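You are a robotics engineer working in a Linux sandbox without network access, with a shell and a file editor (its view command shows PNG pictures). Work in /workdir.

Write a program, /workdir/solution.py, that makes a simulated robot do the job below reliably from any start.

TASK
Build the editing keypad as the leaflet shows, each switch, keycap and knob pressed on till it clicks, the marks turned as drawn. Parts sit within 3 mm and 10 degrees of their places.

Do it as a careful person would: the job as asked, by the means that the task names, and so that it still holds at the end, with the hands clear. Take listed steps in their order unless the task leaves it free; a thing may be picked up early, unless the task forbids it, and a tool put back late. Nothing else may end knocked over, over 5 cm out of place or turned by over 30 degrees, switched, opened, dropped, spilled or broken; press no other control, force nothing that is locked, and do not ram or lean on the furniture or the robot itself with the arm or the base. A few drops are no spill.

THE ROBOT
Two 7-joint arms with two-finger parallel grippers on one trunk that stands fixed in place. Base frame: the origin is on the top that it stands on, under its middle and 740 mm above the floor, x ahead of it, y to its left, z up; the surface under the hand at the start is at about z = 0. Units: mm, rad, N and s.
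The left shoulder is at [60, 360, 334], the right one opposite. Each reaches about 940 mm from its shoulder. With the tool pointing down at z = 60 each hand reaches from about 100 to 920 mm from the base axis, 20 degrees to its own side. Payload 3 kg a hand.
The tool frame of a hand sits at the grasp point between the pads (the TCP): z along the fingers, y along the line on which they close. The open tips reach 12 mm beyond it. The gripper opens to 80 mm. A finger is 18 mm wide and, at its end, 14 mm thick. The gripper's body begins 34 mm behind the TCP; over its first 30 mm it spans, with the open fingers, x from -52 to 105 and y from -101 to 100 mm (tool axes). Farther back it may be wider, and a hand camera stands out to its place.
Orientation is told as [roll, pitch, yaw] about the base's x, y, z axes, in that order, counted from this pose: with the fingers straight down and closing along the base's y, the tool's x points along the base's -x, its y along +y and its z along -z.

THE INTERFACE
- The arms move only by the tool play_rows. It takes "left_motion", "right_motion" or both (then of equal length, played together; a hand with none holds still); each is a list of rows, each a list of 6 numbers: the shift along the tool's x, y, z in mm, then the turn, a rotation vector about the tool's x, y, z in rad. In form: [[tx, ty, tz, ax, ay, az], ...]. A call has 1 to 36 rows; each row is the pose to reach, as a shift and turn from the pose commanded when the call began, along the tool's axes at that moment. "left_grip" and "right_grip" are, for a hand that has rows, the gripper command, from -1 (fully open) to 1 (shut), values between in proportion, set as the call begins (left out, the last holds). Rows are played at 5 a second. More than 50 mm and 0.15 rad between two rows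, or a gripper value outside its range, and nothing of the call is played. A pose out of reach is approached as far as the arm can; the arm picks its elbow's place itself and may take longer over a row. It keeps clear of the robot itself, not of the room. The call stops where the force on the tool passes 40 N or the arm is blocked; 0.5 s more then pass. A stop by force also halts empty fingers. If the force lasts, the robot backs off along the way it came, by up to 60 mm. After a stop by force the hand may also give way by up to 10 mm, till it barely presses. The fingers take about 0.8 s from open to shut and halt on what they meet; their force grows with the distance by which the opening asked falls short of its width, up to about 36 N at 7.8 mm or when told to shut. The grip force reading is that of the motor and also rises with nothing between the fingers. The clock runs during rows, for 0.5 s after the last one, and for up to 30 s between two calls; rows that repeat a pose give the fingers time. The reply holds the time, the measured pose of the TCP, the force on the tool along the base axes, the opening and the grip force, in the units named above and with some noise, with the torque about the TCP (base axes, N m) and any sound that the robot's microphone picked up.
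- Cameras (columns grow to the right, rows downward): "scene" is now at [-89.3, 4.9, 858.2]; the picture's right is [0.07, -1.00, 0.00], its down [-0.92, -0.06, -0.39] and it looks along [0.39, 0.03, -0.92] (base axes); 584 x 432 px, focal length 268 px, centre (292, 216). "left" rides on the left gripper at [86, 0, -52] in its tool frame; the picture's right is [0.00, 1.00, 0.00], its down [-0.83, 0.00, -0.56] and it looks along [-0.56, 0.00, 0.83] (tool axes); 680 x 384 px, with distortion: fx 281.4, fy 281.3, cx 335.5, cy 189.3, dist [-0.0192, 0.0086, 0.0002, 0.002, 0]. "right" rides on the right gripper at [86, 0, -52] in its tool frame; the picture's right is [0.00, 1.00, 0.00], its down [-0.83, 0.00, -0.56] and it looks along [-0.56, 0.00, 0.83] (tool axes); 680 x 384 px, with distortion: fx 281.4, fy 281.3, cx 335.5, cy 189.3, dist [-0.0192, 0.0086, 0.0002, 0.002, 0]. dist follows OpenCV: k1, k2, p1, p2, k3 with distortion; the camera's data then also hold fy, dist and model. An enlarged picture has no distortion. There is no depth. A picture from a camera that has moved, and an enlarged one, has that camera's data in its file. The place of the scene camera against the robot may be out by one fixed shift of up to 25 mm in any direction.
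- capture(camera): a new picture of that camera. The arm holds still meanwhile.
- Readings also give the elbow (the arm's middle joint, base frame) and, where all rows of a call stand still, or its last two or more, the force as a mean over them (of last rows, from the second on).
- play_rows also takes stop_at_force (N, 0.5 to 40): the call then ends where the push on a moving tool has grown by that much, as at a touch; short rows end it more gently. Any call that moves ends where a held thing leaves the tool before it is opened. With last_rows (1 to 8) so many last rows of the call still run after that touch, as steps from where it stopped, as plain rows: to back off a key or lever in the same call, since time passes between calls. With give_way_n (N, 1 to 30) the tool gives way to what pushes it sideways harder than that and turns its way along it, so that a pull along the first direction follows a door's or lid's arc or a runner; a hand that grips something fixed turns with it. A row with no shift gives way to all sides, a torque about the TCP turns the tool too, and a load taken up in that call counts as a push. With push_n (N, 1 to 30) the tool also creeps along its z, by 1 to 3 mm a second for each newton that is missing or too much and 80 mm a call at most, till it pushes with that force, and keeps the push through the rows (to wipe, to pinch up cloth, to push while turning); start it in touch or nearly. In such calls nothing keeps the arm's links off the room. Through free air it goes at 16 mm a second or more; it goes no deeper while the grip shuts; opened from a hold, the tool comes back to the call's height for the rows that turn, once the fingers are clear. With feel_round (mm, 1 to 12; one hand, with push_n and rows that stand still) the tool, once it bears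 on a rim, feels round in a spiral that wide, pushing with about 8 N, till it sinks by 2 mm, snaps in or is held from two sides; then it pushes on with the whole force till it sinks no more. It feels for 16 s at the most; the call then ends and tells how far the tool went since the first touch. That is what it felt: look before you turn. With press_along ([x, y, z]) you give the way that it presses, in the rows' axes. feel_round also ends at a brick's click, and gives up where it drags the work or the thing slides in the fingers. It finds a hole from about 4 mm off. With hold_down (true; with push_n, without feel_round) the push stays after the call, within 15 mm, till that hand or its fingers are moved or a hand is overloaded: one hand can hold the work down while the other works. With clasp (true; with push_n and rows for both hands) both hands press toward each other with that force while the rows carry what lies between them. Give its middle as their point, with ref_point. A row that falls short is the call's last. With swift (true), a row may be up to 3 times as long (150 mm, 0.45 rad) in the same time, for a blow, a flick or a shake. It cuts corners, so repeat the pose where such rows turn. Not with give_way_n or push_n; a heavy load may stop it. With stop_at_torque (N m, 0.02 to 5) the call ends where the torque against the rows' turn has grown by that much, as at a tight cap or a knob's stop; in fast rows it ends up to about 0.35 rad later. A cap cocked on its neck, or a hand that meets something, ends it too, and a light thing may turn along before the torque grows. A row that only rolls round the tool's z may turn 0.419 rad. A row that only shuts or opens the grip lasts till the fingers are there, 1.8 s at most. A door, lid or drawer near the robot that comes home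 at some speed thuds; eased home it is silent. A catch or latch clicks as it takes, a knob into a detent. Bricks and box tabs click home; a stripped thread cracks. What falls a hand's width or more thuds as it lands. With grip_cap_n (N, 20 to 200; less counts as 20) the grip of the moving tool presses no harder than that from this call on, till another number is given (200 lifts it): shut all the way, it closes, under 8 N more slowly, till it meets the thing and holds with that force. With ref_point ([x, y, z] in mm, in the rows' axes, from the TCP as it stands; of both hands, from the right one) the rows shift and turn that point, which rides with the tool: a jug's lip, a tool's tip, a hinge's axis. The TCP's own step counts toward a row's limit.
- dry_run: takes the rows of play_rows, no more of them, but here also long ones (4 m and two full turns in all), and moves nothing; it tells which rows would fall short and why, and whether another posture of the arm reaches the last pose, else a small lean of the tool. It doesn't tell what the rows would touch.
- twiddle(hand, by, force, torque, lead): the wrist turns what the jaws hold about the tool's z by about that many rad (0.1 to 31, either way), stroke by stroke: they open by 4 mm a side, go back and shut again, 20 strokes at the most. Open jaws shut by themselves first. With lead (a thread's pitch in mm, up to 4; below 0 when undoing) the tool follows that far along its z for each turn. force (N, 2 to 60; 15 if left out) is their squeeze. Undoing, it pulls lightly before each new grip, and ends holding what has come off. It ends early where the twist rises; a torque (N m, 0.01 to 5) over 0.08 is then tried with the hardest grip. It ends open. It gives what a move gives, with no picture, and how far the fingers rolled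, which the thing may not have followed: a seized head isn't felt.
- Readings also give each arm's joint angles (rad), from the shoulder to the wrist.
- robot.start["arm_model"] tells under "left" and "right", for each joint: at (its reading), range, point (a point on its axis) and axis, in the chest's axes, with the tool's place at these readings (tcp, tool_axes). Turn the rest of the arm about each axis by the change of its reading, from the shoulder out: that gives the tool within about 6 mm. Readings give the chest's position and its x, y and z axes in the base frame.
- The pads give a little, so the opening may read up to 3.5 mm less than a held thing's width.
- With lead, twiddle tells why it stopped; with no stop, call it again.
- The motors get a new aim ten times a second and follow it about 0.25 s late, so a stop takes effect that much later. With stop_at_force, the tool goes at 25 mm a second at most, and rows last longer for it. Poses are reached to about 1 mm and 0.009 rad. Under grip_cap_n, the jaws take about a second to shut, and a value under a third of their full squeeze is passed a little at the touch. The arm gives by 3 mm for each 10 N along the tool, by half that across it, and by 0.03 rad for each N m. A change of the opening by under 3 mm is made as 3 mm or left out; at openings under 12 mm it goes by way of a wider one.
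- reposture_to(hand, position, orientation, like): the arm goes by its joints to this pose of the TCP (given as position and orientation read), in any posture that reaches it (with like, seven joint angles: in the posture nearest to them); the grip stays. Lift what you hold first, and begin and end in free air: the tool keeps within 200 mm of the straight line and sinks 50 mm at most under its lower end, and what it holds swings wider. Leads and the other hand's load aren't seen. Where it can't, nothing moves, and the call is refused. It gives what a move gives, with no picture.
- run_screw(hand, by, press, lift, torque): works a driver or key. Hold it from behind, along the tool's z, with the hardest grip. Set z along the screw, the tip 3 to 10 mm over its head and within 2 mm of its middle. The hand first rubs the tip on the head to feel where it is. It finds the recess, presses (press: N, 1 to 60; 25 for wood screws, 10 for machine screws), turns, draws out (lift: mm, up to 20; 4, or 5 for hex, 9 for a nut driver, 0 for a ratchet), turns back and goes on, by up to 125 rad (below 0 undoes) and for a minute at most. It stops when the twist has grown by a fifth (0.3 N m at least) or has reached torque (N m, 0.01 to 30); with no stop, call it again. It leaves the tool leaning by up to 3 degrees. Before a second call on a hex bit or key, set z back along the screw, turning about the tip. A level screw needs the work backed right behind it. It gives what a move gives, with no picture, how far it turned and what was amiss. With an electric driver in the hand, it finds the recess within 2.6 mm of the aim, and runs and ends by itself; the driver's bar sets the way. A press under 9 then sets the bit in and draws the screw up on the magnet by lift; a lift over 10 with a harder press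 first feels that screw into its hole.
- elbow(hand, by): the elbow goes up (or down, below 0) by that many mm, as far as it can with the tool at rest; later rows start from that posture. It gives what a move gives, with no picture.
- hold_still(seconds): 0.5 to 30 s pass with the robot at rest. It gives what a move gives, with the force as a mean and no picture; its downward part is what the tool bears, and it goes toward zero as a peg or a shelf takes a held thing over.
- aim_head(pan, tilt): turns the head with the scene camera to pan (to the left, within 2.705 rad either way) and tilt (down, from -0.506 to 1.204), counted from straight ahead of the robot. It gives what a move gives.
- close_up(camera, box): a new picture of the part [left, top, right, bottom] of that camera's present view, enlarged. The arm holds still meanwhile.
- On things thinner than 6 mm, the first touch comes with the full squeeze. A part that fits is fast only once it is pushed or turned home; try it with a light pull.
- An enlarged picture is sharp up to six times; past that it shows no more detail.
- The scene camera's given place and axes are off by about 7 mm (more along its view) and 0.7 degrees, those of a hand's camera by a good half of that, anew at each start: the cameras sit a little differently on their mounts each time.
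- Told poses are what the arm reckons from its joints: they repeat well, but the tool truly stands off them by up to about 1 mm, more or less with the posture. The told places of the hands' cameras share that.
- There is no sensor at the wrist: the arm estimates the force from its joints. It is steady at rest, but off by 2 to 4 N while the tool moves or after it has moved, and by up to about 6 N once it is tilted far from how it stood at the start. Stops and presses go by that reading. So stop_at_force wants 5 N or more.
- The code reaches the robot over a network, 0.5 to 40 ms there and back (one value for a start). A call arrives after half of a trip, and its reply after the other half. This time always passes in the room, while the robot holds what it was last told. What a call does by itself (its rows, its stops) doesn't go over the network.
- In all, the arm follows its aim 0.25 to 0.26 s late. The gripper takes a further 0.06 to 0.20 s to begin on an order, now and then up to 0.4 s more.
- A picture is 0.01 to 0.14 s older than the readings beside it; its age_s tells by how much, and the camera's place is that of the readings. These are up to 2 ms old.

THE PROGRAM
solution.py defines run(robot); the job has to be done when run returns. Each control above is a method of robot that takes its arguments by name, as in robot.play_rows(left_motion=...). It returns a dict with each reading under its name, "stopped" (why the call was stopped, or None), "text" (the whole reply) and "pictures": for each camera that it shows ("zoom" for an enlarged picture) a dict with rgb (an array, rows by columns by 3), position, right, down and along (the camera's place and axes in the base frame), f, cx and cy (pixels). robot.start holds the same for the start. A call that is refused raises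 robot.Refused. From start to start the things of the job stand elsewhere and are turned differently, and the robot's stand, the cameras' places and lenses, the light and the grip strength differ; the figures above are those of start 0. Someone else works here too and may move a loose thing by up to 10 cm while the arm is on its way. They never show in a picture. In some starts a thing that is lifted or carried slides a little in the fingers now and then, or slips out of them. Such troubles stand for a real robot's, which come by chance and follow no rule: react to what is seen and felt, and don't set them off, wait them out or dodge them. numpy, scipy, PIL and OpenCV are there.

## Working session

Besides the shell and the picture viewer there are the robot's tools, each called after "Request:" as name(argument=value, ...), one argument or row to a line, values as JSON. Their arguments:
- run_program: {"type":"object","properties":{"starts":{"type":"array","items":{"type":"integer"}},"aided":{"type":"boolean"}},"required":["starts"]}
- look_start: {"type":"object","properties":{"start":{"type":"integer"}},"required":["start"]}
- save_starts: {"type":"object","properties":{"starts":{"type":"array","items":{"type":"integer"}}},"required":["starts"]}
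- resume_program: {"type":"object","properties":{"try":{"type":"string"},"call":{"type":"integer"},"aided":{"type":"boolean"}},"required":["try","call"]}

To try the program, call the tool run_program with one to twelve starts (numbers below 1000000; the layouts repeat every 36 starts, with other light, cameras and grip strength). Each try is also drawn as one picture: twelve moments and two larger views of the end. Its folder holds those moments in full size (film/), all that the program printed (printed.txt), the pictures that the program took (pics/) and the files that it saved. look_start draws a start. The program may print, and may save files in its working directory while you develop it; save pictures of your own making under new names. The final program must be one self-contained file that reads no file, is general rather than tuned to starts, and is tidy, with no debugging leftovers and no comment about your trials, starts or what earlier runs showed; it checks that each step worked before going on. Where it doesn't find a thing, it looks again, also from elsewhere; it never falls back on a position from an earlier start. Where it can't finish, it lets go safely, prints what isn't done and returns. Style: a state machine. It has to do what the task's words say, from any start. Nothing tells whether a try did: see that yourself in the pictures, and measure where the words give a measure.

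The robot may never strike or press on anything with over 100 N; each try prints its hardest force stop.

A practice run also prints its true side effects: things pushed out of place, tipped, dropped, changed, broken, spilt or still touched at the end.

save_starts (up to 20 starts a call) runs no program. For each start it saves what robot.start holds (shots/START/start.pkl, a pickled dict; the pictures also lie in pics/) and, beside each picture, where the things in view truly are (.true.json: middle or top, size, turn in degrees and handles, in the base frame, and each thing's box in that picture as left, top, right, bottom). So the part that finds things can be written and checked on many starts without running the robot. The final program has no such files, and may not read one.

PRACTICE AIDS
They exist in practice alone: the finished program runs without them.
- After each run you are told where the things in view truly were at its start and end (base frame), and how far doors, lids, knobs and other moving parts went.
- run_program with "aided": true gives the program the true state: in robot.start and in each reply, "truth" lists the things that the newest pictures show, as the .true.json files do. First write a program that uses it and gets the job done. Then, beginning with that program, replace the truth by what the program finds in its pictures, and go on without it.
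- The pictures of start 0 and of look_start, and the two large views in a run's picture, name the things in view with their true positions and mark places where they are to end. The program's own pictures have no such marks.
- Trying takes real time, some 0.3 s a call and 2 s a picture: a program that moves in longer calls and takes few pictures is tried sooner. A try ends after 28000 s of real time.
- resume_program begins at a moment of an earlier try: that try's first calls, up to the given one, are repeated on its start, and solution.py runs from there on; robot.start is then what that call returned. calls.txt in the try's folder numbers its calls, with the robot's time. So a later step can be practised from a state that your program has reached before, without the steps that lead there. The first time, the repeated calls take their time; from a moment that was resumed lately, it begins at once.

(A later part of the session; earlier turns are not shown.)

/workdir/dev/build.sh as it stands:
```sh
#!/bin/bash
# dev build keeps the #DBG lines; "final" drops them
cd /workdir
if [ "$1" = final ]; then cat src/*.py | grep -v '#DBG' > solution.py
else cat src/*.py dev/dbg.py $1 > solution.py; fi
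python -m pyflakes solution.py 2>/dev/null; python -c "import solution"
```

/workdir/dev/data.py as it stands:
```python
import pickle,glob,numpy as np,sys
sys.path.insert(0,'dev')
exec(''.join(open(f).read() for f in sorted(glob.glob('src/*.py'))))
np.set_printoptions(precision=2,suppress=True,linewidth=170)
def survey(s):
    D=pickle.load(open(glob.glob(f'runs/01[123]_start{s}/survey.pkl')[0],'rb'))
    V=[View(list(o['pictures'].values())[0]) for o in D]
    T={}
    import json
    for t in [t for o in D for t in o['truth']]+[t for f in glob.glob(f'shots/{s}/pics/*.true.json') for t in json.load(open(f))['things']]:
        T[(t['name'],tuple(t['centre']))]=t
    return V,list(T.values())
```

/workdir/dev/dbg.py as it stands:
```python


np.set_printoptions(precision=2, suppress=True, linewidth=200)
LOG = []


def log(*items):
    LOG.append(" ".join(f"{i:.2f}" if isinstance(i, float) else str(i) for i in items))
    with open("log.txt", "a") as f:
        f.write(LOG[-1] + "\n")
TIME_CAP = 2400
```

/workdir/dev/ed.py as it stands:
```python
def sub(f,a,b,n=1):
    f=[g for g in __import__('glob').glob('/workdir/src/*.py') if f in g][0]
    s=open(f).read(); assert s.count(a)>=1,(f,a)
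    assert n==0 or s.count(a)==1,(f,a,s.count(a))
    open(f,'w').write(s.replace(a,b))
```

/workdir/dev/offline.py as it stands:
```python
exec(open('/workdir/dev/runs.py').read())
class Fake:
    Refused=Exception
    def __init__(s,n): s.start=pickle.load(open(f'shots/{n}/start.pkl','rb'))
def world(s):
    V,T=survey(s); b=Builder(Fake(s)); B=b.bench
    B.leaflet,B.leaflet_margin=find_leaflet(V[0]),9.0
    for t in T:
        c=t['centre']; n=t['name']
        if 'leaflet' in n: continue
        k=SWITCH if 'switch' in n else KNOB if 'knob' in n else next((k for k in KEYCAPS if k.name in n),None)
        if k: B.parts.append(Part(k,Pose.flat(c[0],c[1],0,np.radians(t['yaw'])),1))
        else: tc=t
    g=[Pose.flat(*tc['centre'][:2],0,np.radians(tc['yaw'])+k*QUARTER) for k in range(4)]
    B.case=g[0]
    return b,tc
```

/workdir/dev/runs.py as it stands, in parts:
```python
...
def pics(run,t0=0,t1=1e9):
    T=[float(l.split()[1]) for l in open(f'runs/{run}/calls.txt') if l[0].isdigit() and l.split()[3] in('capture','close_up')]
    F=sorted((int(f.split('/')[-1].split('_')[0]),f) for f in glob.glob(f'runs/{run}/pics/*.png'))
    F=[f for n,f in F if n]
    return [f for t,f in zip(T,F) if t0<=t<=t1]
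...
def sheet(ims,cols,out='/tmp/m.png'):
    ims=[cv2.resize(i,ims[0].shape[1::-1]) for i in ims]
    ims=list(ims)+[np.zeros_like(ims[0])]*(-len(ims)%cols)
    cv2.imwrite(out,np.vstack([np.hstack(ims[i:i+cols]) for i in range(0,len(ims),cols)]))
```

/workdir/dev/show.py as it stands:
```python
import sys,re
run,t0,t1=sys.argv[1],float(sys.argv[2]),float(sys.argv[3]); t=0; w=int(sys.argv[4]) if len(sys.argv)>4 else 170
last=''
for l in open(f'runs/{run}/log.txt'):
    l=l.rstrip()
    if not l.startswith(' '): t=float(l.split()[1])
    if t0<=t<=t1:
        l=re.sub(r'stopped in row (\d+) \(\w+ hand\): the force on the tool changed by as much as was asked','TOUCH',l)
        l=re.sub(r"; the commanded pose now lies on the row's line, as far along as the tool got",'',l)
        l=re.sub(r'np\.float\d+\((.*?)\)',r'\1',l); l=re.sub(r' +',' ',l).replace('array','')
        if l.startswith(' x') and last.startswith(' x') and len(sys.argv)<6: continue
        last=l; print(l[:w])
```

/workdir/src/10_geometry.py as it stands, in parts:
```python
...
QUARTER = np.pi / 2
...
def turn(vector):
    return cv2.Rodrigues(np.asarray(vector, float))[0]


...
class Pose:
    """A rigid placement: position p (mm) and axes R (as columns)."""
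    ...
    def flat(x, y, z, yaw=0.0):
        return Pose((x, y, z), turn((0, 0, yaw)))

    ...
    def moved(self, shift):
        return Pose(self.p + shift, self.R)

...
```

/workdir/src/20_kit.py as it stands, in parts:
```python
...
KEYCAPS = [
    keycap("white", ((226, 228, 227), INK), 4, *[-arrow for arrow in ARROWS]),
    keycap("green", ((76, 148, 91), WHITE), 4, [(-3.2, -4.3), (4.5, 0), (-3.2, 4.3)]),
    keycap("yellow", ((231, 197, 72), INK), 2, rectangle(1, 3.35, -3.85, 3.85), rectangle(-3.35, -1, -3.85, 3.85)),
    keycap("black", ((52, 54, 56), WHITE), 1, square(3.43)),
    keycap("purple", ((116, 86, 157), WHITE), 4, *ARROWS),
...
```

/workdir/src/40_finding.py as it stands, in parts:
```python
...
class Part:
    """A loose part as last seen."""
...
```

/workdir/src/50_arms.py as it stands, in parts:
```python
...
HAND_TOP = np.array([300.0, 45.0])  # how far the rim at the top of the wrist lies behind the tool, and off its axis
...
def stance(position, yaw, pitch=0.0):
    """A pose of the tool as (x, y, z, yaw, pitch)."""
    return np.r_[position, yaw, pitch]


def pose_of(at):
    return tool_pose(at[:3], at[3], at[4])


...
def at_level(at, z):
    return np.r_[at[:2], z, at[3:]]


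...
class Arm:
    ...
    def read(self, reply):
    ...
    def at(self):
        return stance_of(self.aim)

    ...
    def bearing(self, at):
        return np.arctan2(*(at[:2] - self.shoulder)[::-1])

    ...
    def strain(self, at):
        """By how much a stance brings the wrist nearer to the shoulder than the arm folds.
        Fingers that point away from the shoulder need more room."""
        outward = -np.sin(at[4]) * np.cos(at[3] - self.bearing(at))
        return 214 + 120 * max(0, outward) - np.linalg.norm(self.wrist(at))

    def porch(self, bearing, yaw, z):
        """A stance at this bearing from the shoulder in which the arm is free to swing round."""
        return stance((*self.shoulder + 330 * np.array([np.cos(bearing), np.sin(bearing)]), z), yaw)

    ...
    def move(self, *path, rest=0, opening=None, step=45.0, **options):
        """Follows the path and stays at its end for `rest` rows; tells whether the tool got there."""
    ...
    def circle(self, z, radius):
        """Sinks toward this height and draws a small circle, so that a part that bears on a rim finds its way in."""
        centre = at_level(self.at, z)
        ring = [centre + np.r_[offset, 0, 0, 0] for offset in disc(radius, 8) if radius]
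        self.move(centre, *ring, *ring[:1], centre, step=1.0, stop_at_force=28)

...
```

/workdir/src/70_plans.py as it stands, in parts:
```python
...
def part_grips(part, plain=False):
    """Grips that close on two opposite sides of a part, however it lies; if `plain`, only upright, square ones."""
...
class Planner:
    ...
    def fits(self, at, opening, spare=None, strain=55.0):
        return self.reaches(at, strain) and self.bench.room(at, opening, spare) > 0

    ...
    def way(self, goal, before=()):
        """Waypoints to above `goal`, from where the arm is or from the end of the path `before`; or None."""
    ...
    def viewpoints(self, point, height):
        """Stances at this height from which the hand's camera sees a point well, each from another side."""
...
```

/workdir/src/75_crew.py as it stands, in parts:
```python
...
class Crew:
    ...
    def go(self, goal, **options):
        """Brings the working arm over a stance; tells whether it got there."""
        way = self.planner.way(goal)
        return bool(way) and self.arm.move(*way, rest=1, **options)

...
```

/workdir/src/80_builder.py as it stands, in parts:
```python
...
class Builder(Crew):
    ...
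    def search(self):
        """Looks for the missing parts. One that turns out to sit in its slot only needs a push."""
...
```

```bash
cd /workdir && python dev/show.py 036_start156 1022 1074 200 | cut -c1-200; python dev/show.py 036_start156 1300 1480 200 | grep -v "^ odd" | cut -c1-200 | head -40; cat > /tmp/a.py <<'E'
exec(open('/workdir/dev/runs.py').read())
P=pics('036_start156',1310,1380)
print(len(P))
sheet([cv2.imread(f) for f in P[:6]],2)
E
python /tmp/a.py
```

```text
check 1022.10
 after [-0.11 -0.58 -0. ] 0.00 1.00
choose 1022.10
 JOB right blue keycap [269.07 114.28 13.3 2.73 0. ] -> blue keycap [168.1 165.87 48.12 1.54 0. ] 1
approach 1022.10
 seen [-0.19 -0.29 -0. ] 1.00
take 1024.90
 creep [-0.18 -0.69 -0.6 ] [-0.23 -0.29 0.05]
 gripped 0.50 17.10
carry 1032.50
aim 1036.40
 held [ 1.65 0.16 -0.09] [0.16 0.17 0.04] 1.00 1.00 [ 0.95 0.16 13.72]
 case [189.32 118.4 -0.02] -91.69 [-0.31 -0.02 0.06]
 . right 1040.00 stopped in row 1 (right hand): the force on the tool passed its limit at 40 N (the readings are from after the stop); the commanded pose is now the measured one snap [167.8 167.2 53.9
mishap 1040.00
 MISHAP 0.00 [167.9 167.4 53.9]
choose 1042.10
search 1042.10
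 case [189.08 118.5 -0.02] -91.59 [-0.25 0.1 -0. ]
 suspects []
 suspects [(0.7, 167, 165, 36), (0.13, 215, 279, 8), (0.11, 43, 271, 8), (0.09, 143, 203, 34), (0.08, 139, 227, 8), (0.07, 275, 227, 8)]
 odd 0.10063544
 odd 0.054077514
 x right [167.72 166. 121.78 3.27 0.15] 1 row 3, 4, 5, 6 (row 3: the arm would meet the other arm; short by 0.0 mm and 0.454 rad; another posture of the arm reaches the last pose)
 odd 0.06416394
 examined [167.72 166. 36.78] [167.72 166. 36.78] [('blue keycap', ([150.76, 182.95, 51.4 ]), 42.5, 117, 0.31), ('blue keycap', ([167.7 , 165.95, 36.13]), 30.4, 2, 0.96)]
push_home 1062.80
 . right 1068.10 TOUCH None [168.2 166.4 53.7] [-0.4 -0.6 2.6] 0.00
 home -0.78 False [-0.4 -0.6 2.6]
 . right 1072.30 TOUCH None [167.7 166.1 53.7] [-0.6 -0.8 3.7] 0.00
 home -0.78 False [-0.6 -0.8 3.7]
choose 1300.00
 JOB right orange keycap [253.33 -49.93 13.3 3.11 0. ] -> orange keycap [165.59 115.46 48.06 1.55 0. ] 1
approach 1300.00
 seen [-0.01 -0.28 0. ] 1.00
take 1301.80
 creep [-0.32 0. -0.3 ] [-0. -0.11 -0.08]
 gripped -0.10 17.10
carry 1306.90
aim 1311.50
 held [1.24 0.21 1.52] [-0.11 0.91 0.6 ] 1.00 0.99 [ 1.59 0.21 14.73]
 case [198.9 113.87 -0.41] -84.41 [10.24 -4.28 -0.27]
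carry 1313.50
 . right 1321.50 stopped in row 11 (right hand): the held thing left the tool; the commanded pose is now the measured one thud [189.6 98. 95. ] [ 0.6 -1. 0.7] 0.00
mishap 1321.50
 MISHAP 0.00 [189.6 98. 95.1]
choose 1323.40
search 1323.40
 case [199.05 113.83 -0.1 ] -84.40 [ 0.15 -0.04 0.31]
 suspects []
 suspects [(0.12, 157, 18, 34), (0.1, 249, 30, 34), (0.1, 153, 14, 8), (0.09, 109, 14, 8), (0.08, 261, 154, 8), (0.07, 245, 134, 34)]
 x right [174.05 113.83 123.9 -0.21 0.15] 1 row 5, 6 (row 5: joint 2, 7 at its end (1 is at the shoulder); short by 1.0 mm and 0.279 rad; another posture of the arm reaches the last pose)
 suspects [(0.17, 235, 157, 34), (0.14, 235, 125, 34), (0.14, 176, 108, 36), (0.13, 239, 97, 34), (0.13, 147, 197, 34), (0.11, 247, 205, 8)]
 x right [235.05 157.83 119. 3.14 0.15] 1 row 5, 6 (row 5: the arm would meet the robot's body; short by 0.0 mm and 1.536 rad; another posture of the arm reaches the last pose)
 examined [235.05 157.83 34. ] [235.05 157.83 34. ] [('orange keycap', ([227.92, 169.11, 49.83]), 41.1, 141, 0.37), ('orange keycap', ([237.78, 157.76, 29.65]), 20.7, 122, 0.39)]
 case [198.31 113.63 1.55] -84.69 [-0.74 -0.2 1.65]
 parts [('white', 396, -143), ('knob', 349, 189), ('knob', 296, 233)] ['orange keycap']
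 suspects [(0.32, -19, 251, 8), (0.25, -20, 259, 8), (0.16, 152, -407, 8), (0.15, 154, 410, 8), (0.15, 154, 409, 8), (0.15, 152, -405, 8)]
 x left [ 252.01 -357.11 93. -0.65 0.15] 1 row 3, 4 (row 3: the arm would meet the other arm; short by 53.0 mm and 0.087 rad; no clear posture reaches the last pose from here; it does with the
 examined [ 152.01 -407.11 8. ] [ 155.01 -386.11 20. ] [('orange keycap', ([ 144.96, -384.52, 29.16]), 19.2, 100, 0.21)]
 x right [254.55 360.55 93. 0.65 0.15] 1 row 3, 4 (row 3: the arm would meet the other arm; short by 52.0 mm and 0.087 rad; no clear posture reaches the last pose from here; it does with the
 x left [254.55 485.55 93. -1.41 -0.2 ] 6 row 6, 7 (row 6: joint 4 at its end (1 is at the shoulder); short by 9.0 mm and 0.017 rad; another posture of the arm reaches the last pose)
 examined [154.55 410.55 8. ] [133.55 422.55 29. ] [('orange keycap', ([124.11, 414.37, 20.49]), 11.1, 110, 0.25)]
 suspects [(0.18, 220, 404, 8), (0.13, 220, 292, 8), (0.06, 304, 372, 8), (0.05, 340, 380, 8), (0.04, 104, 440, 8), (0.03, 140, 316, 8)]
 examined [220. 404. 8.] [220. 401. -1.] [('orange keycap', ([218.49, 399.56, 1.89]), -11.1, 73, 0.24)]
 suspects [(0.11, 106, 18, 8), (0.09, 66, 18, 8), (0.07, 106, -18, 8), (0.06, 162, 26, 34), (0.05, 66, -14, 8), (0.04, 262, 162, 8)]
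 suspects [(0.19, 190, 172, 34), (0.13, 258, 188, 8), (0.13, 218, 288, 8), (0.1, 242, 188, 34), (0.09, 190, 144, 34), (0.06, 178, 196, 34)]
 examined [190.67 172. 34. ] [190.67 172. 34. ] [('orange keycap', ([179.01, 159.8 , 31.84]), 21.4, 86, 0.64), ('orange keycap', ([184.23, 181.35, 35.21]), 23.1, 86, 0.26)]
 suspects [(0.16, 237, 102, 34), (0.12, 265, 30, 8), (0.06, 237, 54, 34), (0.05, 385, 130, 8), (0.03, 361, 182, 8), (0.03, 245, 78, 34)]
 x left [237.33 102. 119. -2.87 0.15] 1 row 5, 6 (row 5: joint 7 at its end (1 is at the shoulder); short by 2.0 mm and 1.344 rad; another posture of the arm reaches the last pose)
 examined [237.33 102. 34. ] [237.33 102. 34. ] [('orange keycap', ([250.22, 131.87, 41.7 ]), 31.3, 73, 0.37), ('orange keycap', ([236.16, 108.49, 42.53]), 33.1, 137, 0.31)]
25
```

View /tmp/m.png

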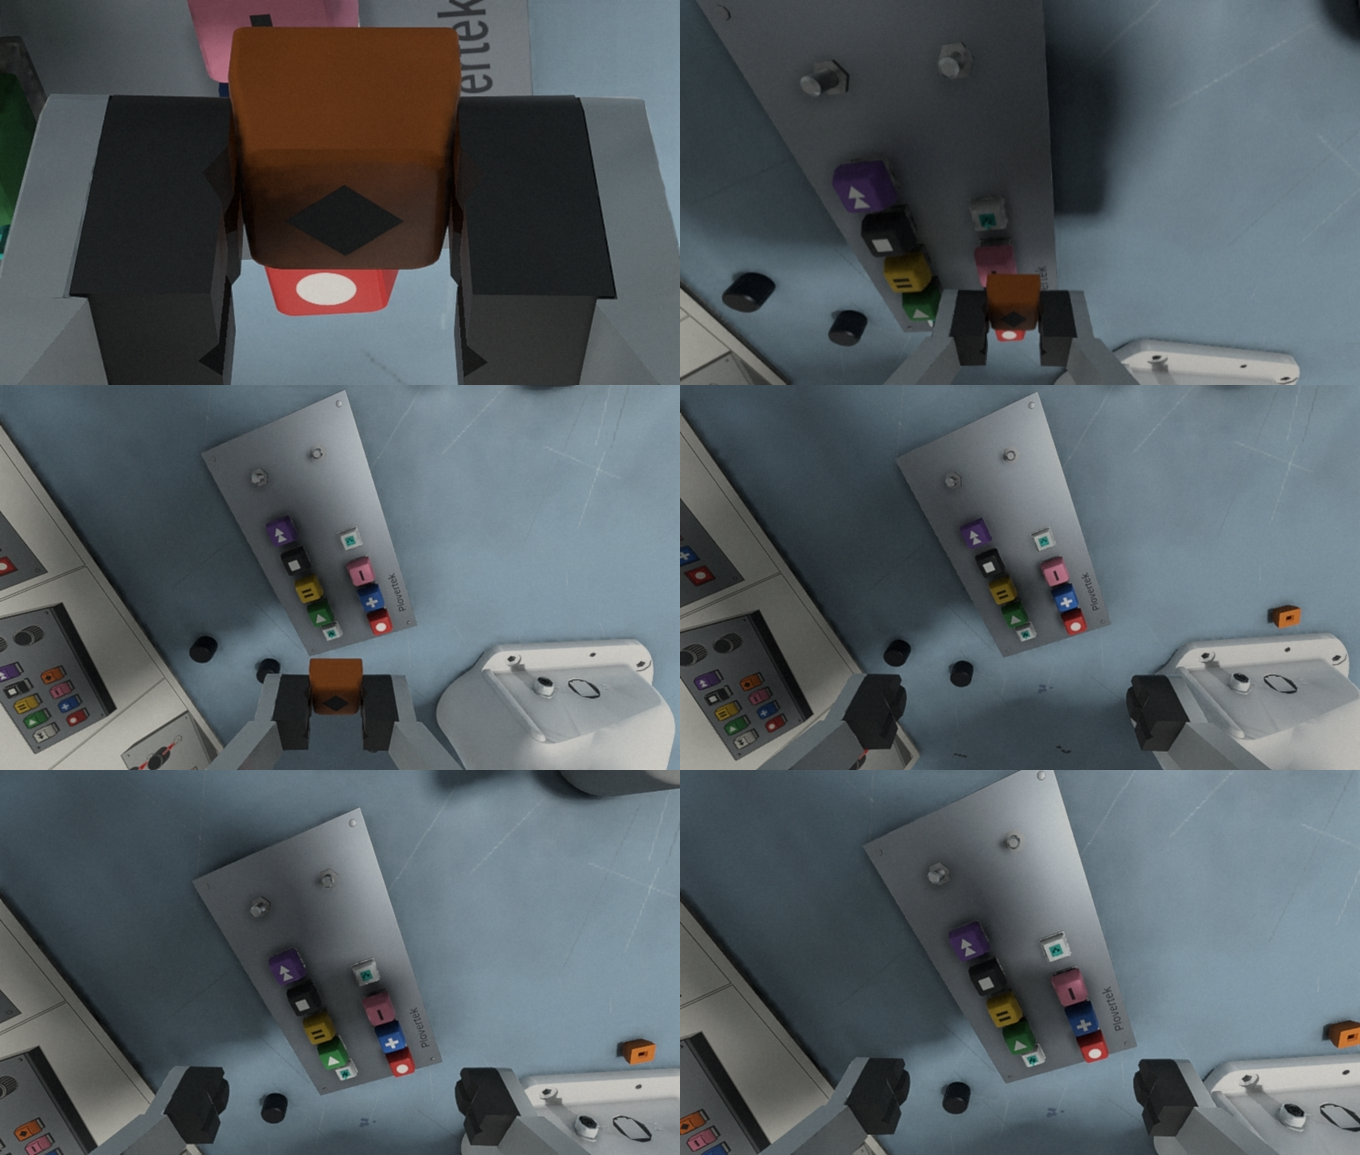

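```bash
cd /workdir && python dev/show.py 036_start156 1268 1300 260 all | cut -c1-330 | head -30; cat > /tmp/a.py <<'E'
exec(open('/workdir/dev/offline.py').read())
b,tc=world(12); B=b.bench; B.parts=[]
B.case=Pose.flat(199,114,0,np.radians(-84.4)); B.daring=2
for pt in [(-19,251),(-60,240),(-20,-240),(-60,150),(0,480),(170,360)]:
  for h in (85,130,180):
    p=np.r_[pt,8.]
    print(pt,h,[[np.round(at,1).tolist() for at in b.planners[a].viewpoints(p,8+h)].__len__() for a in b.arms])
E
python /tmp/a.py
```

```text
check 1268.40
 after [ 0.16 -0.31 -0. ] 0.00 1.00
choose 1268.40
 JOB right orange keycap [ 3.41 89.43 16.08 3.91 -0.5 ] -> None [248.24 -49.96 16.08 3.12 -0.5 ] 1
approach 1268.40
 seen [-0.34 -0.66 -0. ] 0.99
take 1274.70
 creep [-0.48 -0.17 0.12] [-0.01 -0.17 -0.02]
 gripped 0.22 17.10
carry 1279.80
 x right [330. 0. 200. 0. 0.] 1 row 5, 6, 7 (row 5: joint 2, 7 at its end (1 is at the shoulder); short by 14.0 mm and 1.257 rad; another posture of the arm reaches the last pose)
 x right [330. 0. 200. 0. 0.] 3 row 8, 9, 10, 11 (row 8: joint 2, 7 at its end (1 is at the shoulder); short by 1.0 mm and 1.414 rad; another posture of the arm reaches the last pose
 ASTRAY [ 58.16 -0.04 105.88 -0. -0. -0. ] [ 0.41 0.89 1.11 2.21 -0.55 0.98 -2. ] {'stopped': None, 'right hand out of reach, approached as far as the arm can': 'row 1 (row 1: the arm would meet the other arm; short by 33.0 mm and 0.0 rad)', "right joints allo
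set_down 1292.50
 creep [ 0.28 -0.66 -0.58] [0.21 0.06 0.17]
 set down [254.1 -50.44 5.51] [('orange keycap', ([253.33, -49.93, -0. ]))]
choose 1300.00
 JOB right orange keycap [253.33 -49.93 13.3 3.11 0. ] -> orange keycap [165.59 115.46 48.06 1.55 0. ] 1
approach 1300.00
 seen [-0.01 -0.28 0. ] 1.00
(-19, 251) 85 [4, 4]
(-19, 251) 130 [4, 4]
(-19, 251) 180 [4, 4]
(-60, 240) 85 [4, 4]
(-60, 240) 130 [4, 5]
(-60, 240) 180 [4, 4]
(-20, -240) 85 [4, 4]
(-20, -240) 130 [6, 4]
(-20, -240) 180 [4, 4]
(-60, 150) 85 [4, 7]
(-60, 150) 130 [6, 7]
(-60, 150) 180 [4, 6]
(0, 480) 85 [0, 0]
(0, 480) 130 [1, 0]
(0, 480) 180 [2, 0]
(170, 360) 85 [4, 4]
(170, 360) 130 [4, 4]
(170, 360) 180 [4, 4]
```

```bash
cd /workdir && grep -n -A9 "suspects \[(0.32, -19" runs/036_start156/log.txt | cut -c1-200 | head -12; grep -c "refused" runs/036_start*/log.txt | tr '\n' ' '; grep -B4 -A3 "refused" runs/036_start157/log.txt | cut -c1-190 | head -50
```

```text
runs/036_start145/log.txt:0 runs/036_start152/log.txt:0 runs/036_start155/log.txt:0 runs/036_start156/log.txt:0 runs/036_start157/log.txt:3 runs/036_start160/log.txt:1 runs/036_start180/log.txt:0 runs/036_start182/log.txt:0 runs/036_start185/log.txt:0 runs/036_start190/log.txt:1 runs/036_start195/log.txt:0 runs/036_start197/log.txt:2       x right [330.   0. 200.   0.   0.] 3 row 8, 9, 10 (row 8: joint 2, 7 at its end (1 is at the shoulder); short by 2.0 mm and 0.785 rad; another posture of the arm reaches the last pose)
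      x right [330.   0. 200.   0.   0.] 6 row 8, 9, 10, 11 (row 8: joint 2, 7 at its end (1 is at the shoulder); short by 5.0 mm and 1.1 rad; another posture of the arm reaches the last pos
      x right [330.   0. 200.   0.   0.] 1 row 2, 3, 6, 7 (row 2: joint 3, 4 at its end (1 is at the shoulder); short by 28.0 mm and 0.367 rad; another posture of the arm reaches the last po
      x right [330.   0. 200.   0.   0.] 6 row 10, 11 (row 10: joint 2, 7 at its end (1 is at the shoulder); short by 8.0 mm and 0.785 rad; another posture of the arm reaches the last pose)
   reposture refused [-1.14  0.6   2.31  2.88 -0.62  0.8  -1.95] it found no way there; nothing moved
set_down 1017.00
    creep [-0.72  0.5  -0.08] [0.18 0.34 0.13]
   . right 1022.10 stopped in row 5 (right hand): the force on the tool changed by as much as was asked; the commanded pose now lies on the row's line, as far along as the tool got None [250
--
      x right [330.   0. 200.   0.   0.] 1 row 6, 7 (row 6: joint 2, 7 at its end (1 is at the shoulder); short by 7.0 mm and 0.785 rad; another posture of the arm reaches the last pose)
      x right [330.   0. 200.   0.   0.] 3 row 8, 9, 10 (row 8: joint 2, 7 at its end (1 is at the shoulder); short by 2.0 mm and 0.785 rad; another posture of the arm reaches the last pose)
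      x right [330.   0. 200.   0.   0.] 6 row 8, 9, 10, 11 (row 8: joint 2, 7 at its end (1 is at the shoulder); short by 5.0 mm and 1.152 rad; another posture of the arm reaches the last p
      x right [330.   0. 200.   0.   0.] 6 row 10, 11, 12 (row 10: joint 2, 7 at its end (1 is at the shoulder); short by 8.0 mm and 1.326 rad; another posture of the arm reaches the last po
   reposture refused [-1.12  0.67  2.21  2.87 -0.72  0.86 -2.04] it found no way there; nothing moved
set_down 1075.60
    creep [ 0.76 -0.09  0.5 ] [ 0.03  0.11 -0.07]
    set down [252.38 -60.11   5.68] [('black keycap', array([252.39, -60.41,  -0.  ]))]
--
take 1218.30
    creep [-0.36  0.01  0.1 ] [-0.39  0.06  0.02]
    gripped 0.10 21.20
carry 1223.40
   reposture refused [-1.47  0.11  2.39  2.54 -0.12  0.68  1.02] it found no way there; nothing moved
set_down 1236.20
    creep [ 0.35 -0.27 -0.  ] [-0.28  0.17  0.02]
    set down [252.78 -40.08   9.29] [('knob', array([252.39, -40.49,   0.  ]))]
```

```bash
cd /workdir && grep -A6 -m2 -- "-19, 251" runs/036_start156/log.txt | cut -c1-220; grep "examined" runs/036_start156/log.txt | sed 's/array//g; s/np.float64//g' | awk '{print}' | grep -i "\[ *-[0-9]*\.[0-9]* *2[0-9][0-9]" | cut -c1-200
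```

```text
    suspects [(np.float32(0.32), -19, 251, 8), (np.float32(0.25), -20, 259, 8), (np.float32(0.16), 152, -407, 8), (np.float32(0.15), 154, 410, 8), (np.float32(0.15), 154, 409, 8), (np.float32(0.15), 152, -405, 8)]
      x left [ 252.01 -357.11   93.     -0.65    0.15] 1 row 3, 4 (row 3: the arm would meet the other arm; short by 53.0 mm and 0.087 rad; no clear posture reaches the last pose from here; it does with the 
      x left [ 252.01 -357.11   93.     -0.65    0.15] 3 row 5, 6 (row 5: the arm would meet the other arm; short by 64.0 mm and 0.0 rad; no clear posture reaches the last pose from here; it does with the to
      x left [ 252.01 -357.11   93.     -0.65    0.15] 6 row 8, 9 (row 8: the arm would meet the other arm; short by 92.0 mm and 0.087 rad; no clear posture reaches the last pose from here; it does with the 
      x left [ 227.01 -357.11   93.     -3.35   -0.2 ] 1 row 5, 6 (row 5: the arm would meet the robot's body; short by 61.0 mm and 4.468 rad; no clear posture reaches the last pose from here; it does with t
      x left [ 227.01 -357.11   93.     -3.35   -0.2 ] 3 row 6, 7, 8, 9, 10 (row 6: the arm would meet the robot's body; short by 0.0 mm and 1.065 rad; no clear posture reaches the last pose from here; it do
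      odd 0.017894661
--
    suspects [(np.float32(0.36), -19, 251, 8), (np.float32(0.28), -23, 255, 8), (np.float32(0.16), 154, 411, 8), (np.float32(0.15), 154, 410, 8), (np.float32(0.15), 152, -407, 8), (np.float32(0.15), 218, 283, 8)]
      odd 0.005410059
      odd 0.02963406
      odd 0.007782949
      examined [154.68 411.4    8.  ] [133.68 420.4   29.  ] [('orange keycap', array([130.2 , 424.63,  38.61]), np.float64(29.1), 144, np.float64(0.19))]
      x left [330.   0. 200.   0.   0.] 1 row 1, 2, 3, 4 (row 1: the arm would meet the robot's body; short by 123.0 mm and 0.593 rad; another posture of the arm reaches the last pose)
      x left [ 252.03 -357.09   93.     -0.65    0.15] 1 row 3, 4 (row 3: the arm would meet the other arm; short by 53.0 mm and 0.087 rad; no clear posture reaches the last pose from here; it does with the 
```

```bash
cd /workdir && cat > /tmp/a.py <<'E'
exec(open('/workdir/dev/offline.py').read())
b,tc=world(12); B=b.bench; B.parts=[]
B.case=Pose.flat(199,114,0,np.radians(-84.4)); B.daring=2
np.set_printoptions(precision=1,suppress=True,linewidth=200)
for a in b.arms:
    a.aim=pose_of(a.ready); a.trouble=lambda p:None
for pt in [(-19,251),(-60,150),(-20,-240)]:
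  for h in (85,140):
    p=np.r_[pt,8.]
    for a in b.arms:
        P=b.planners[a]
        print(pt,h,a.side,[(at,round(a.strain(at)),len(P.way(at) or [])) for at in P.viewpoints(p,8+h)])
for yaw in (0,0.4,0.8,1.2):
    part=Part(KEYCAPS[8],Pose((-19,251,9.15),turn((0,0,yaw))@turn((0,QUARTER*1.1,0))).moved((0,0,0)),1); B.parts=[part]
    for a in b.arms:
        P=b.planners[a]; G=[g for g in sorted(part_grips(part),key=P.trouble_with) if P.fits(g.at,g.gape,part)]
        print(yaw,a.side,len(G),[(g.at,len(P.way(g.at) or [])) for g in G[:40:10]])
E
python /tmp/a.py | sed 's/array//g' | cut -c1-260
```

```text
(-19, 251) 85 left [(([-19. , 201. ,  93. ,  -2.2,   0.6]), -8, 0), (([-144. ,  251. ,   93. ,   -2.2,    0.6]), -53, 0), (([-169. ,  226. ,   93. ,   -5. ,   -0.2]), 3, 0), (([-94. , 151. ,  93. ,  -4.1,  -0.2]), 24, 0)]
(-19, 251) 85 right [(([-44. , 151. ,  93. ,   2.7,   0.1]), -240, 0), (([-69. , 201. ,  93. ,   3.6,   0.6]), -248, 0), (([-119. ,  201. ,   93. ,    1.7,   -0.2]), -228, 0), (([-144. ,  251. ,   93. ,    4.5,    0.6]), -208, 0)]
(-19, 251) 140 left [(([-19. , 201. , 148. ,  -2.2,   0.6]), -9, 0), (([-144. ,  176. ,  148. ,   -1.4,    0.1]), 8, 0), (([-94. , 151. , 148. ,  -5. ,  -0.2]), -1, 0), (([106. , 101. , 148. ,  -3.2,  -0.2]), 25, 1)]
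(-19, 251) 140 right [(([-19. , 151. , 148. ,   2.7,   0.1]), -234, 6), (([-44. , 151. , 148. ,   0.2,   0.1]), -221, 6), (([-144. ,  251. ,  148. ,    4.5,    0.6]), -199, 0), (([106. , 151. , 148. ,   3.6,  -0.2]), -235, 1)]
(-60, 150) 85 left [(([-110. ,  150. ,   93. ,   -2.1,    0.1]), -1, 0), (([-85. , 125. ,  93. ,  -3.1,   0.1]), 5, 0), (([-135. ,  100. ,   93. ,   -4. ,    0.1]), -18, 0), (([-160. ,  100. ,   93. ,   -1.3,    0.1]), -59, 0)]
(-60, 150) 85 right [(([-60. , 150. ,  93. ,   1.8,   0.1]), -254, 0), (([-60. , 150. ,  93. ,   0.3,   0.1]), -226, 0), (([-60. , 150. ,  93. ,   3.7,   0.1]), -209, 0), (([-110. ,  150. ,   93. ,    4.6,    0.1]), -195, 0), (([ 40. , 175. ,  93. ,   1.8,  -0
(-60, 150) 140 left [(([-110. ,  150. ,  148. ,   -2.1,    0.1]), -2, 0), (([-85. , 100. , 148. ,  -3.1,   0.1]), -15, 0), (([-135. ,  100. ,  148. ,   -0.6,    0.1]), -23, 0), (([-135. ,  100. ,  148. ,   -4.9,   -0.2]), -64, 0), (([-210. ,  225. ,  148. ,   
(-60, 150) 140 right [(([-60. , 150. , 148. ,   1.8,   0.1]), -255, 0), (([-60. , 175. , 148. ,   3.7,   0.1]), -231, 0), (([-110. ,  150. ,  148. ,    0.3,    0.1]), -236, 0), (([-135. ,  200. ,  148. ,    4.6,    0.1]), -248, 0), (([ 40. , 150. , 148. ,   2.
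(-20, -240) 85 left [(([ -20. , -165. ,   93. ,   -3.6,    0.1]), -217, 0), (([ -20. , -190. ,   93. ,   -1.7,   -0.2]), -194, 0), (([ -70. , -190. ,   93. ,   -0.9,   -0.2]), -227, 0), (([ -95. , -215. ,   93. ,   -3.6,    0.6]), -273, 0)]
(-20, -240) 85 right [(([ -20. , -190. ,   93. ,    2.2,    0.6]), -18, 0), (([-145. , -240. ,   93. ,    2.2,    0.6]), -59, 0), (([-145. , -215. ,   93. ,    5. ,   -0.2]), 16, 0), (([ -95. , -165. ,   93. ,    4.1,   -0.2]), 37, 0)]
(-20, -240) 140 left [(([ -20. , -165. ,  148. ,   -3.6,    0.1]), -215, 0), (([ -45. , -190. ,  148. ,   -1.7,   -0.2]), -195, 6), (([ -95. , -165. ,  148. ,   -0.2,   -0.2]), -251, 0), (([-170. , -265. ,  148. ,   -3.6,    0.6]), -354, 0), (([ 130. , -140. ,
(-20, -240) 140 right [(([ -20. , -190. ,  148. ,    2.2,    0.6]), -20, 0), (([-120. , -165. ,  148. ,    1.4,    0.1]), 15, 0), (([-120. , -165. ,  148. ,    5. ,   -0.2]), -4, 0), (([105. , -90. , 148. ,   3.2,  -0.2]), 16, 1)]
0 left 0 []
0 right 0 []
0.4 left 0 []
0.4 right 0 []
0.8 left 0 []
0.8 right 0 []
1.2 left 0 []
1.2 right 0 []
```

```bash
cd /workdir && cat > /tmp/a.py <<'E'
import glob,re,numpy as np,cv2
seen={}
for r in sorted(glob.glob('runs/0[2-3]*_start*')):
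    s=int(r.split('start')[1])
    try: L=open(r+'/log.txt').read().split('\n')
    except: continue
    for l in L:
        if l.startswith('    parts'):
            seen[s%36]=[(int(a),int(b)) for a,b in re.findall(r"\('[^']*', (-?\d+), (-?\d+)\)",l)]; break
im=np.full((760,1200,3),255,np.uint8)
def px(x,y): return int(620-y),int(620-x)
for c,r in (((60,360),96),((60,-360),96),((0,0),52)): cv2.circle(im,px(*c),r,(150,150,150),2)
for k,P in seen.items():
    for p in P: cv2.circle(im,px(*p),4,(0,0,200),-1)
for x in range(-100,601,100): cv2.putText(im,str(x),(0,620-x),0,0.5,(0,0,0)); cv2.line(im,(40,620-x),(1200,620-x),(220,220,220))
for y in range(-500,601,100): cv2.putText(im,str(y),(620-y,750),0,0.5,(0,0,0)); cv2.line(im,(620-y,0),(620-y,740),(220,220,220))
cv2.imwrite('/tmp/m.png',im); print(sorted(seen))
E
python /tmp/a.py
```

```text
[0, 1, 2, 3, 4, 5, 6, 7, 8, 9, 10, 11, 12, 13, 14, 15, 16, 17, 18, 19]
```

View /tmp/m.png

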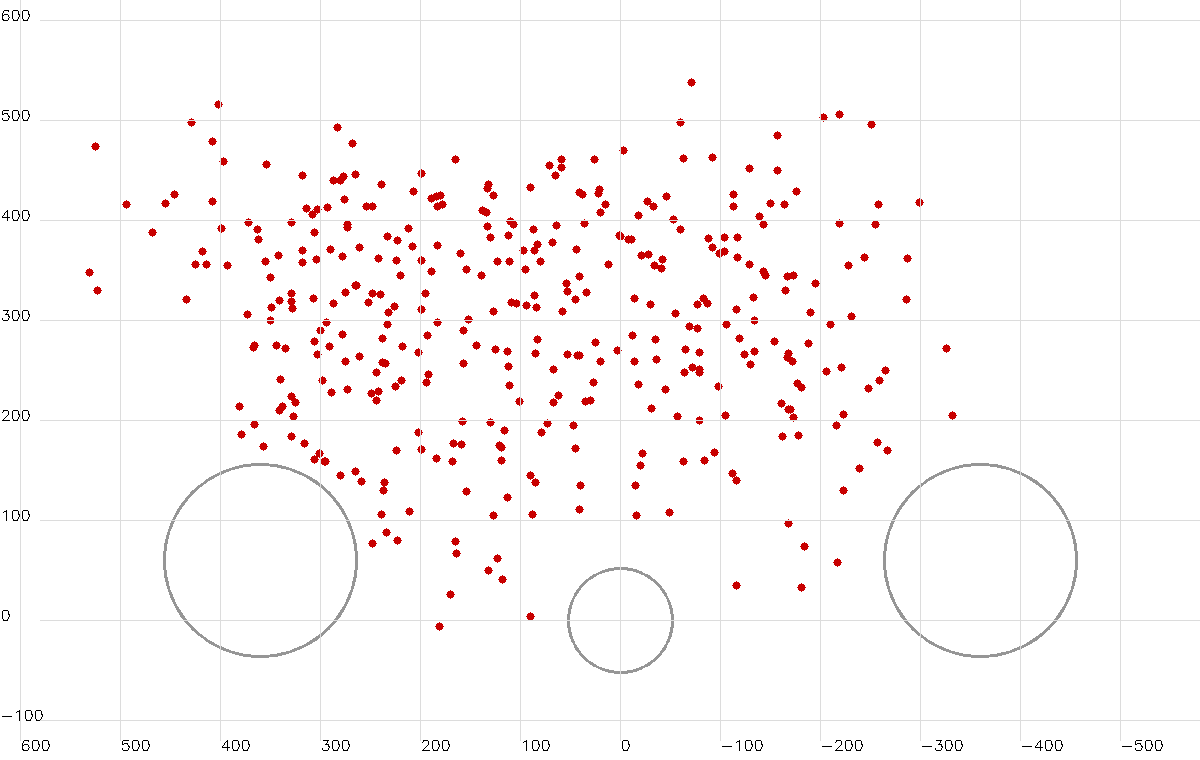

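```bash
cd /workdir && cat > /tmp/e.py <<'E'
import sys; sys.path.insert(0,'dev')
from ed import sub
sub('75_','''        if not (self.go(arm.ready) or self.go(arm.porch(arm.bearing(arm.at), arm.at[3], arm.ready[2]))):
            arm.move''','''        havens = arm.ready, np.r_[arm.ready[:3], arm.at[3:]], arm.porch(arm.bearing(arm.at), arm.at[3], arm.ready[2])
        if not any(self.go(at) for at in havens):
            arm.move''')
E
python /tmp/e.py; cat > dev/stops.py <<'E'
import sys,glob,re
for r in sorted(glob.glob(sys.argv[1])):
    L=open(r+'/log.txt').read().split('\n'); st='';job=''
    for i,l in enumerate(L):
        if l and not l.startswith(' '): st=l
        if 'JOB' in l: job=' '.join(l.split()[1:3])
        if 'passed its limit' in l or 'blocked' in l or 'overload' in l:
            m=re.search(r'row (\d+)',l); f=re.search(r'at (\d+) N',l); p=re.findall(r'\[(.*?)\]',l)
            nxt=L[i+1].split()[:2]
            print(r.split('start')[1],st,job,'row',m and m[1],f[1] if f else 'blocked',' '.join(p[-2].split()),'|',' '.join(p[-1].split()),l.split()[-1],nxt)
E
python dev/stops.py 'runs/036_*'
```

```text
145 press 167.40 left switch row 1 40 235.4 -30.2 36.2 | -1. 1.1 1. 23.70 ['push_home', '171.10']
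145 press 191.40 left switch row 1 40 223.5 -51.7 36.1 | -1.7 0. -1.6 23.50 ['push_home', '196.00']
145 press 477.90 right switch row 1 40 161.5 -73.7 36.2 | 0.3 0.4 1. 19.60 ['push_home', '486.10']
152 take 593.60 left white row 3 40 298. 182.7 12.7 | -0.2 -1.4 0.6 26.10 ['gripped', '-0.10']
156 press 349.30 right switch row 1 40 212.9 163.2 36.2 | -1.2 0.8 0.3 18.50 ['push_home', '356.90']
156 aim 1036.40 right blue row 1 40 167.8 167.2 53.9 | -1.4 -1.4 7.8 0.00 ['mishap', '1040.00']
160 press 128.50 right switch row 1 40 165.2 19.8 36.5 | 0.5 0.9 1.2 18.20 ['push_home', '133.10']
160 press 161.30 right switch row 9 40 190.4 22.6 36.2 | -0.5 -0.4 0.4 14.40 ['circle', '3.02']
160 press 161.30 right switch row 1 40 190.2 22.5 36.2 | -0.5 -0.9 0.9 19.40 ['push_home', '168.30']
160 press 283.40 right switch row 2 40 170.4 -24.5 36.4 | -1.5 -0.2 -0.7 23.50 ['push_home', '287.20']
180 press 163.70 left switch row 1 40 361.8 149.4 36.4 | 0.5 -0.9 -0.8 20.20 ['push_home', '167.30']
180 press 369.10 right switch row 1 40 328.7 185.5 36.6 | -1.2 0.4 0.9 23.50 ['push_home', '377.10']
180 carry 458.20 right pink row 2 49 172.2 46.8 22.9 | -1.6 -1.2 1.9 0.00 ['mishap', '459.10']
182 press 193.80 left switch row 7 40 308.7 156.8 36.1 | 1.2 2. 2.9 14.40 ['circle', '3.43']
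182 take 507.80 left black row 2 40 320.2 68.1 46.8 | 0.6 0.8 0.7 0.00 ['gripped', '5.85']
185 press 143.70 left switch row 1 40 257.9 -78.5 36.1 | 1.4 0. -0.5 23.30 ['push_home', '148.30']
185 press 170.60 left switch row 1 40 233.5 -70.4 36.3 | 0.5 0.8 -0.7 19.30 ['push_home', '174.80']
195 approach 299.20 right switch row 6 blocked 110.2 186.1 69.5 | 0.1 0.1 -0.8 23.00 ['choose', '302.90']
195 press 516.20 left switch row 1 40 277.7 66.8 36.4 | -0.5 0.2 0.5 18.50 ['push_home', '520.90']
197 aim 186.20 right switch row 1 40 244.1 135.2 48.1 | -0.4 -0.9 5.6 2.80 ['mishap', '188.50']
197 press 720.50 right switch row 2 40 202.3 135.3 36.1 | -2. 0.6 0.8 23.20 ['push_home', '733.80']
197 press 803.70 right switch row 27 40 204.2 109.9 36.5 | 0. 1.1 0.8 14.30 ['circle', '3.05']
```

```bash
cd /workdir && python dev/show.py 036_start195 299 330 330 all | cut -c1-330 | head -20; grep -h "blocked" runs/03[0-6]_*/log.txt | grep -v "something outside" | cut -c1-200 | wc -l; for f in $(grep -l "blocked" runs/03[0-6]_*/log.txt); do echo $f $(grep -c blocked $f); done | tr '\n' ' '
```

```text
check 299.20
 after [-0.12 -0.08 0. ] 0.07 0.96
choose 299.20
 JOB right switch [ 80.63 220.45 16.08 1.77 -0.5 ] -> None [ 439.24 -292.9 16.08 1.31 -0.5 ] 1
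approach 299.20
 . right 302.90 stopped in row 6 (right hand): the arm was blocked (arm near the robot's body); the commanded pose is now the measured one None [110.2 186.1 69.5] [ 0.1 0.1 -0.8] 23.00
choose 302.90
 JOB right switch [ 94.16 225.21 16.08 1.77 -0.5 ] -> None [ 439.75 -290.97 16.08 1.31 -0.5 ] 1
approach 302.90
 seen [ 0. -0.17 -0. ] 0.92
take 305.80
 creep [ 0.34 -0.04 0.12] [-0.21 0.17 -0.18]
 gripped -0.08 14.40
carry 311.10
set_down 319.60
 creep [ 0.29 -0.16 0.62] [ 0.01 -0.06 0.02]
 set down [ 439.45 -292.31 8.63] [('switch', ([ 439.1 , -292.28, -0. ])), ('white keycap', ([ 395.51, -254.85, -0. ]))]
choose 327.80
 x right [330. 0. 200. 0. 0.] 6 row 1, 2, 3, 4, 5, 6, 7 (row 1: joint 5, 6 at its end (1 is at the shoulder); short by 8.0 mm and 0.035 rad; another posture of the arm reaches the la
 x right [330. 0. 200. 0. 0.] 6 row 8, 9, 10 (row 8: joint 6, 7 at its end (1 is at the shoulder); short by 30.0 mm and 0.471 rad; another posture of the arm reaches the last pose)
9
runs/032_start112/log.txt 1 runs/032_start123/log.txt 1 runs/033_start148/log.txt 1 runs/034_start145/log.txt 2 runs/034_start152/log.txt 1 runs/034_start156/log.txt 1 runs/034_start157/log.txt 1 runs/034_start160/log.txt 4 runs/034_start192/log.txt 1 runs/036_start195/log.txt 1 
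```

```bash
cd /workdir && for f in runs/032_start112 runs/032_start123 runs/033_start148 runs/034_start156 runs/034_start157 runs/034_start192; do echo $f; grep -B3 "blocked" $f/log.txt | cut -c1-210 | sed 's/; the commanded pose is now the measured one//' | tail -3; done
```

```text
runs/032_start112
    gripped 0.50 14.60
carry 104.00
   . left 105.80 stopped in row 3 (left hand): the arm was blocked (arm near the robot's body) None [360.7 353.7  46.9] [-0.3 -0.6  0.3] 14.60
runs/032_start123
  JOB right switch [ 82.88 218.05  16.08   1.76  -0.5 ] -> None [ 355.81 -171.49   16.08    2.89   -0.5 ] 1
approach 319.90
   . right 323.10 stopped in row 6 (right hand): the arm was blocked (arm near the robot's body) None [128.4 180.6  70.7] [ 1.1  2.  -0.6] 23.00
runs/033_start148
    seen [ 0.47 -1.07  0.  ] 0.98
take 141.00
   . left 141.90 stopped in row 1 (left hand): the arm was blocked (arm near the robot's body) None [358.3 356.1  67.1] [ 1.3 -1.1  0.5] 23.20
runs/034_start156
clear_view 0.00
   . left 1.50 stopped in row 5 (left hand): the arm was blocked (hand on something outside) None [480.4 281.6 274.8] [ 2.4 -0.1  0.1] 80.10
runs/034_start157
      x left [330.   0. 200.   0.   0.] 3 row 7, 8, 9, 10 (row 7: joint 2, 7 at its end (1 is at the shoulder); short by 2.0 mm and 1.449 rad; another posture of the arm reaches the last pose)
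      x left [330.   0. 200.   0.   0.] 6 row 8, 9, 10, 11 (row 8: the arm would meet the robot's body; short by 1.0 mm and 1.414 rad; another posture of the arm reaches the last pose)
   . left 1875.00 stopped in row 2 (left hand): the arm was blocked (arm near the robot's body) None [289.3  74.4 109.8] [-0.7 -0.6 -1.7] 80.00
runs/034_start192
  JOB left switch [ 75.13 485.16  20.39   0.69   0.95] -> None [311.11   1.48  20.77  -2.21   0.85] 3
approach 558.00
   . left 566.40 stopped in row 19 (left hand): the arm was blocked (arm near the robot's body) None [216.3 297.6 126.3] [1.6 0.1 2.1] 80.00
```

```bash
cd /workdir && cat > /tmp/e.py <<'E'
import sys; sys.path.insert(0,'dev')
from ed import sub
sub('50_','''        """Brings the hand from wherever it is toward the robot, at this height at least; tells whether nothing
        stopped it. Near the wall, where a cabinet hangs, it leans back as it rises, so that its top gets no higher."""
        def top(lean):
            return HAND_TOP @ (np.cos(lean), np.sin(lean))

        x, y, start, yaw, pitch = self.at
        leans = np.linspace(-pitch, 0.8, 11)[1:] if x > 520 and start < z else []
        path = [stance((x, y, min(z, start - 1 + top(-pitch) - top(lean))), yaw, -lean) for lean in leans]
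        self.move(*path, stance((min(x, 380), y, max(start, z)), yaw), rest=1, step=25)
''','''        """Brings the hand toward the robot; tells whether nothing stopped it. Near the wall it first rises
        to this height, leaning back so that its top gets no nearer to the cabinet that hangs there."""
        def top(lean):
            return HAND_TOP @ (np.cos(lean), np.sin(lean))

        x, y, start, yaw, pitch = self.at
        leans = np.linspace(-pitch, 0.8, 11)[1:] if x > 520 and start < z else []
        path = [stance((x, y, min(z, start - 1 + top(-pitch) - top(lean))), yaw, -lean) for lean in leans]
        self.move(*path, stance((min(x, 380), y, z if path else start), yaw), rest=1, step=25)
''')
sub('80_','''        job.goal[:2] = arm.pose.p[:2]
''','''        job.goal[:2] = arm.pose.p[:2]
        if partly:
            arm.move(at_level(job.goal, max(rim - depth, arm.pose.p[2])))
''')
E
python /tmp/e.py; cat dev/x_drop.py
```

```text
TIME_CAP = 2200


class Clumsy(Builder):
    def carry(self):
        arm, job = self.arm, self.job
        chance = {"switch": 0.22, "keycap": 0.25, "knob": 0.6}[job.part.kind.group]
        if job.slot and not job.tries and self.rng.random() < chance and self.quota[job.part.kind.group] > 0:
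            self.quota[job.part.kind.group] -= 1
            arm.rise(hover(arm.at)[2])
            way = self.planner.way(job.goal)
            if way:
                trace = arm.trace(way, 10, 0.06)
                near = [k for k, at in enumerate(trace) if np.linalg.norm((at - job.goal)[:2]) < 70]
                k = self.rng.choice(near) if self.rng.random() < 0.65 else self.rng.integers(len(trace))
                k = max(0, k - 2)
                if k: arm.move(*trace[:k:3], trace[k])
                arm.move(*trace[k:k + 5], opening=job.grip.opening + 6, step=15)
                log("    FORCED", arm.pose.p)
                arm.grip(0)
                return self.mishap
        return super().carry()


def run(robot):
    builder = Clumsy(robot)
    builder.rng = np.random.default_rng(int(robot.start["pictures"]["scene"]["rgb"].sum()))
    builder.quota = {"switch": 2, "keycap": 3, "knob": 2}
    builder.run()
```

```bash
cd /workdir && cat > /tmp/e.py <<'E'
import sys; sys.path.insert(0,'dev')
from ed import sub
sub('80_','''        if partly:
            arm.move(at_level(job.goal, max(rim - depth, arm.pose.p[2])))
''','''        if not arm.clicked:
            arm.move(at_level(job.goal, arm.pose.p[2] + 0.6))
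''')
E
python /tmp/e.py; sed -i 's/TIME_CAP = 2200/TIME_CAP = 2600/' dev/x_drop.py; dev/build.sh dev/x_drop.py
```

```text
(no output)
```

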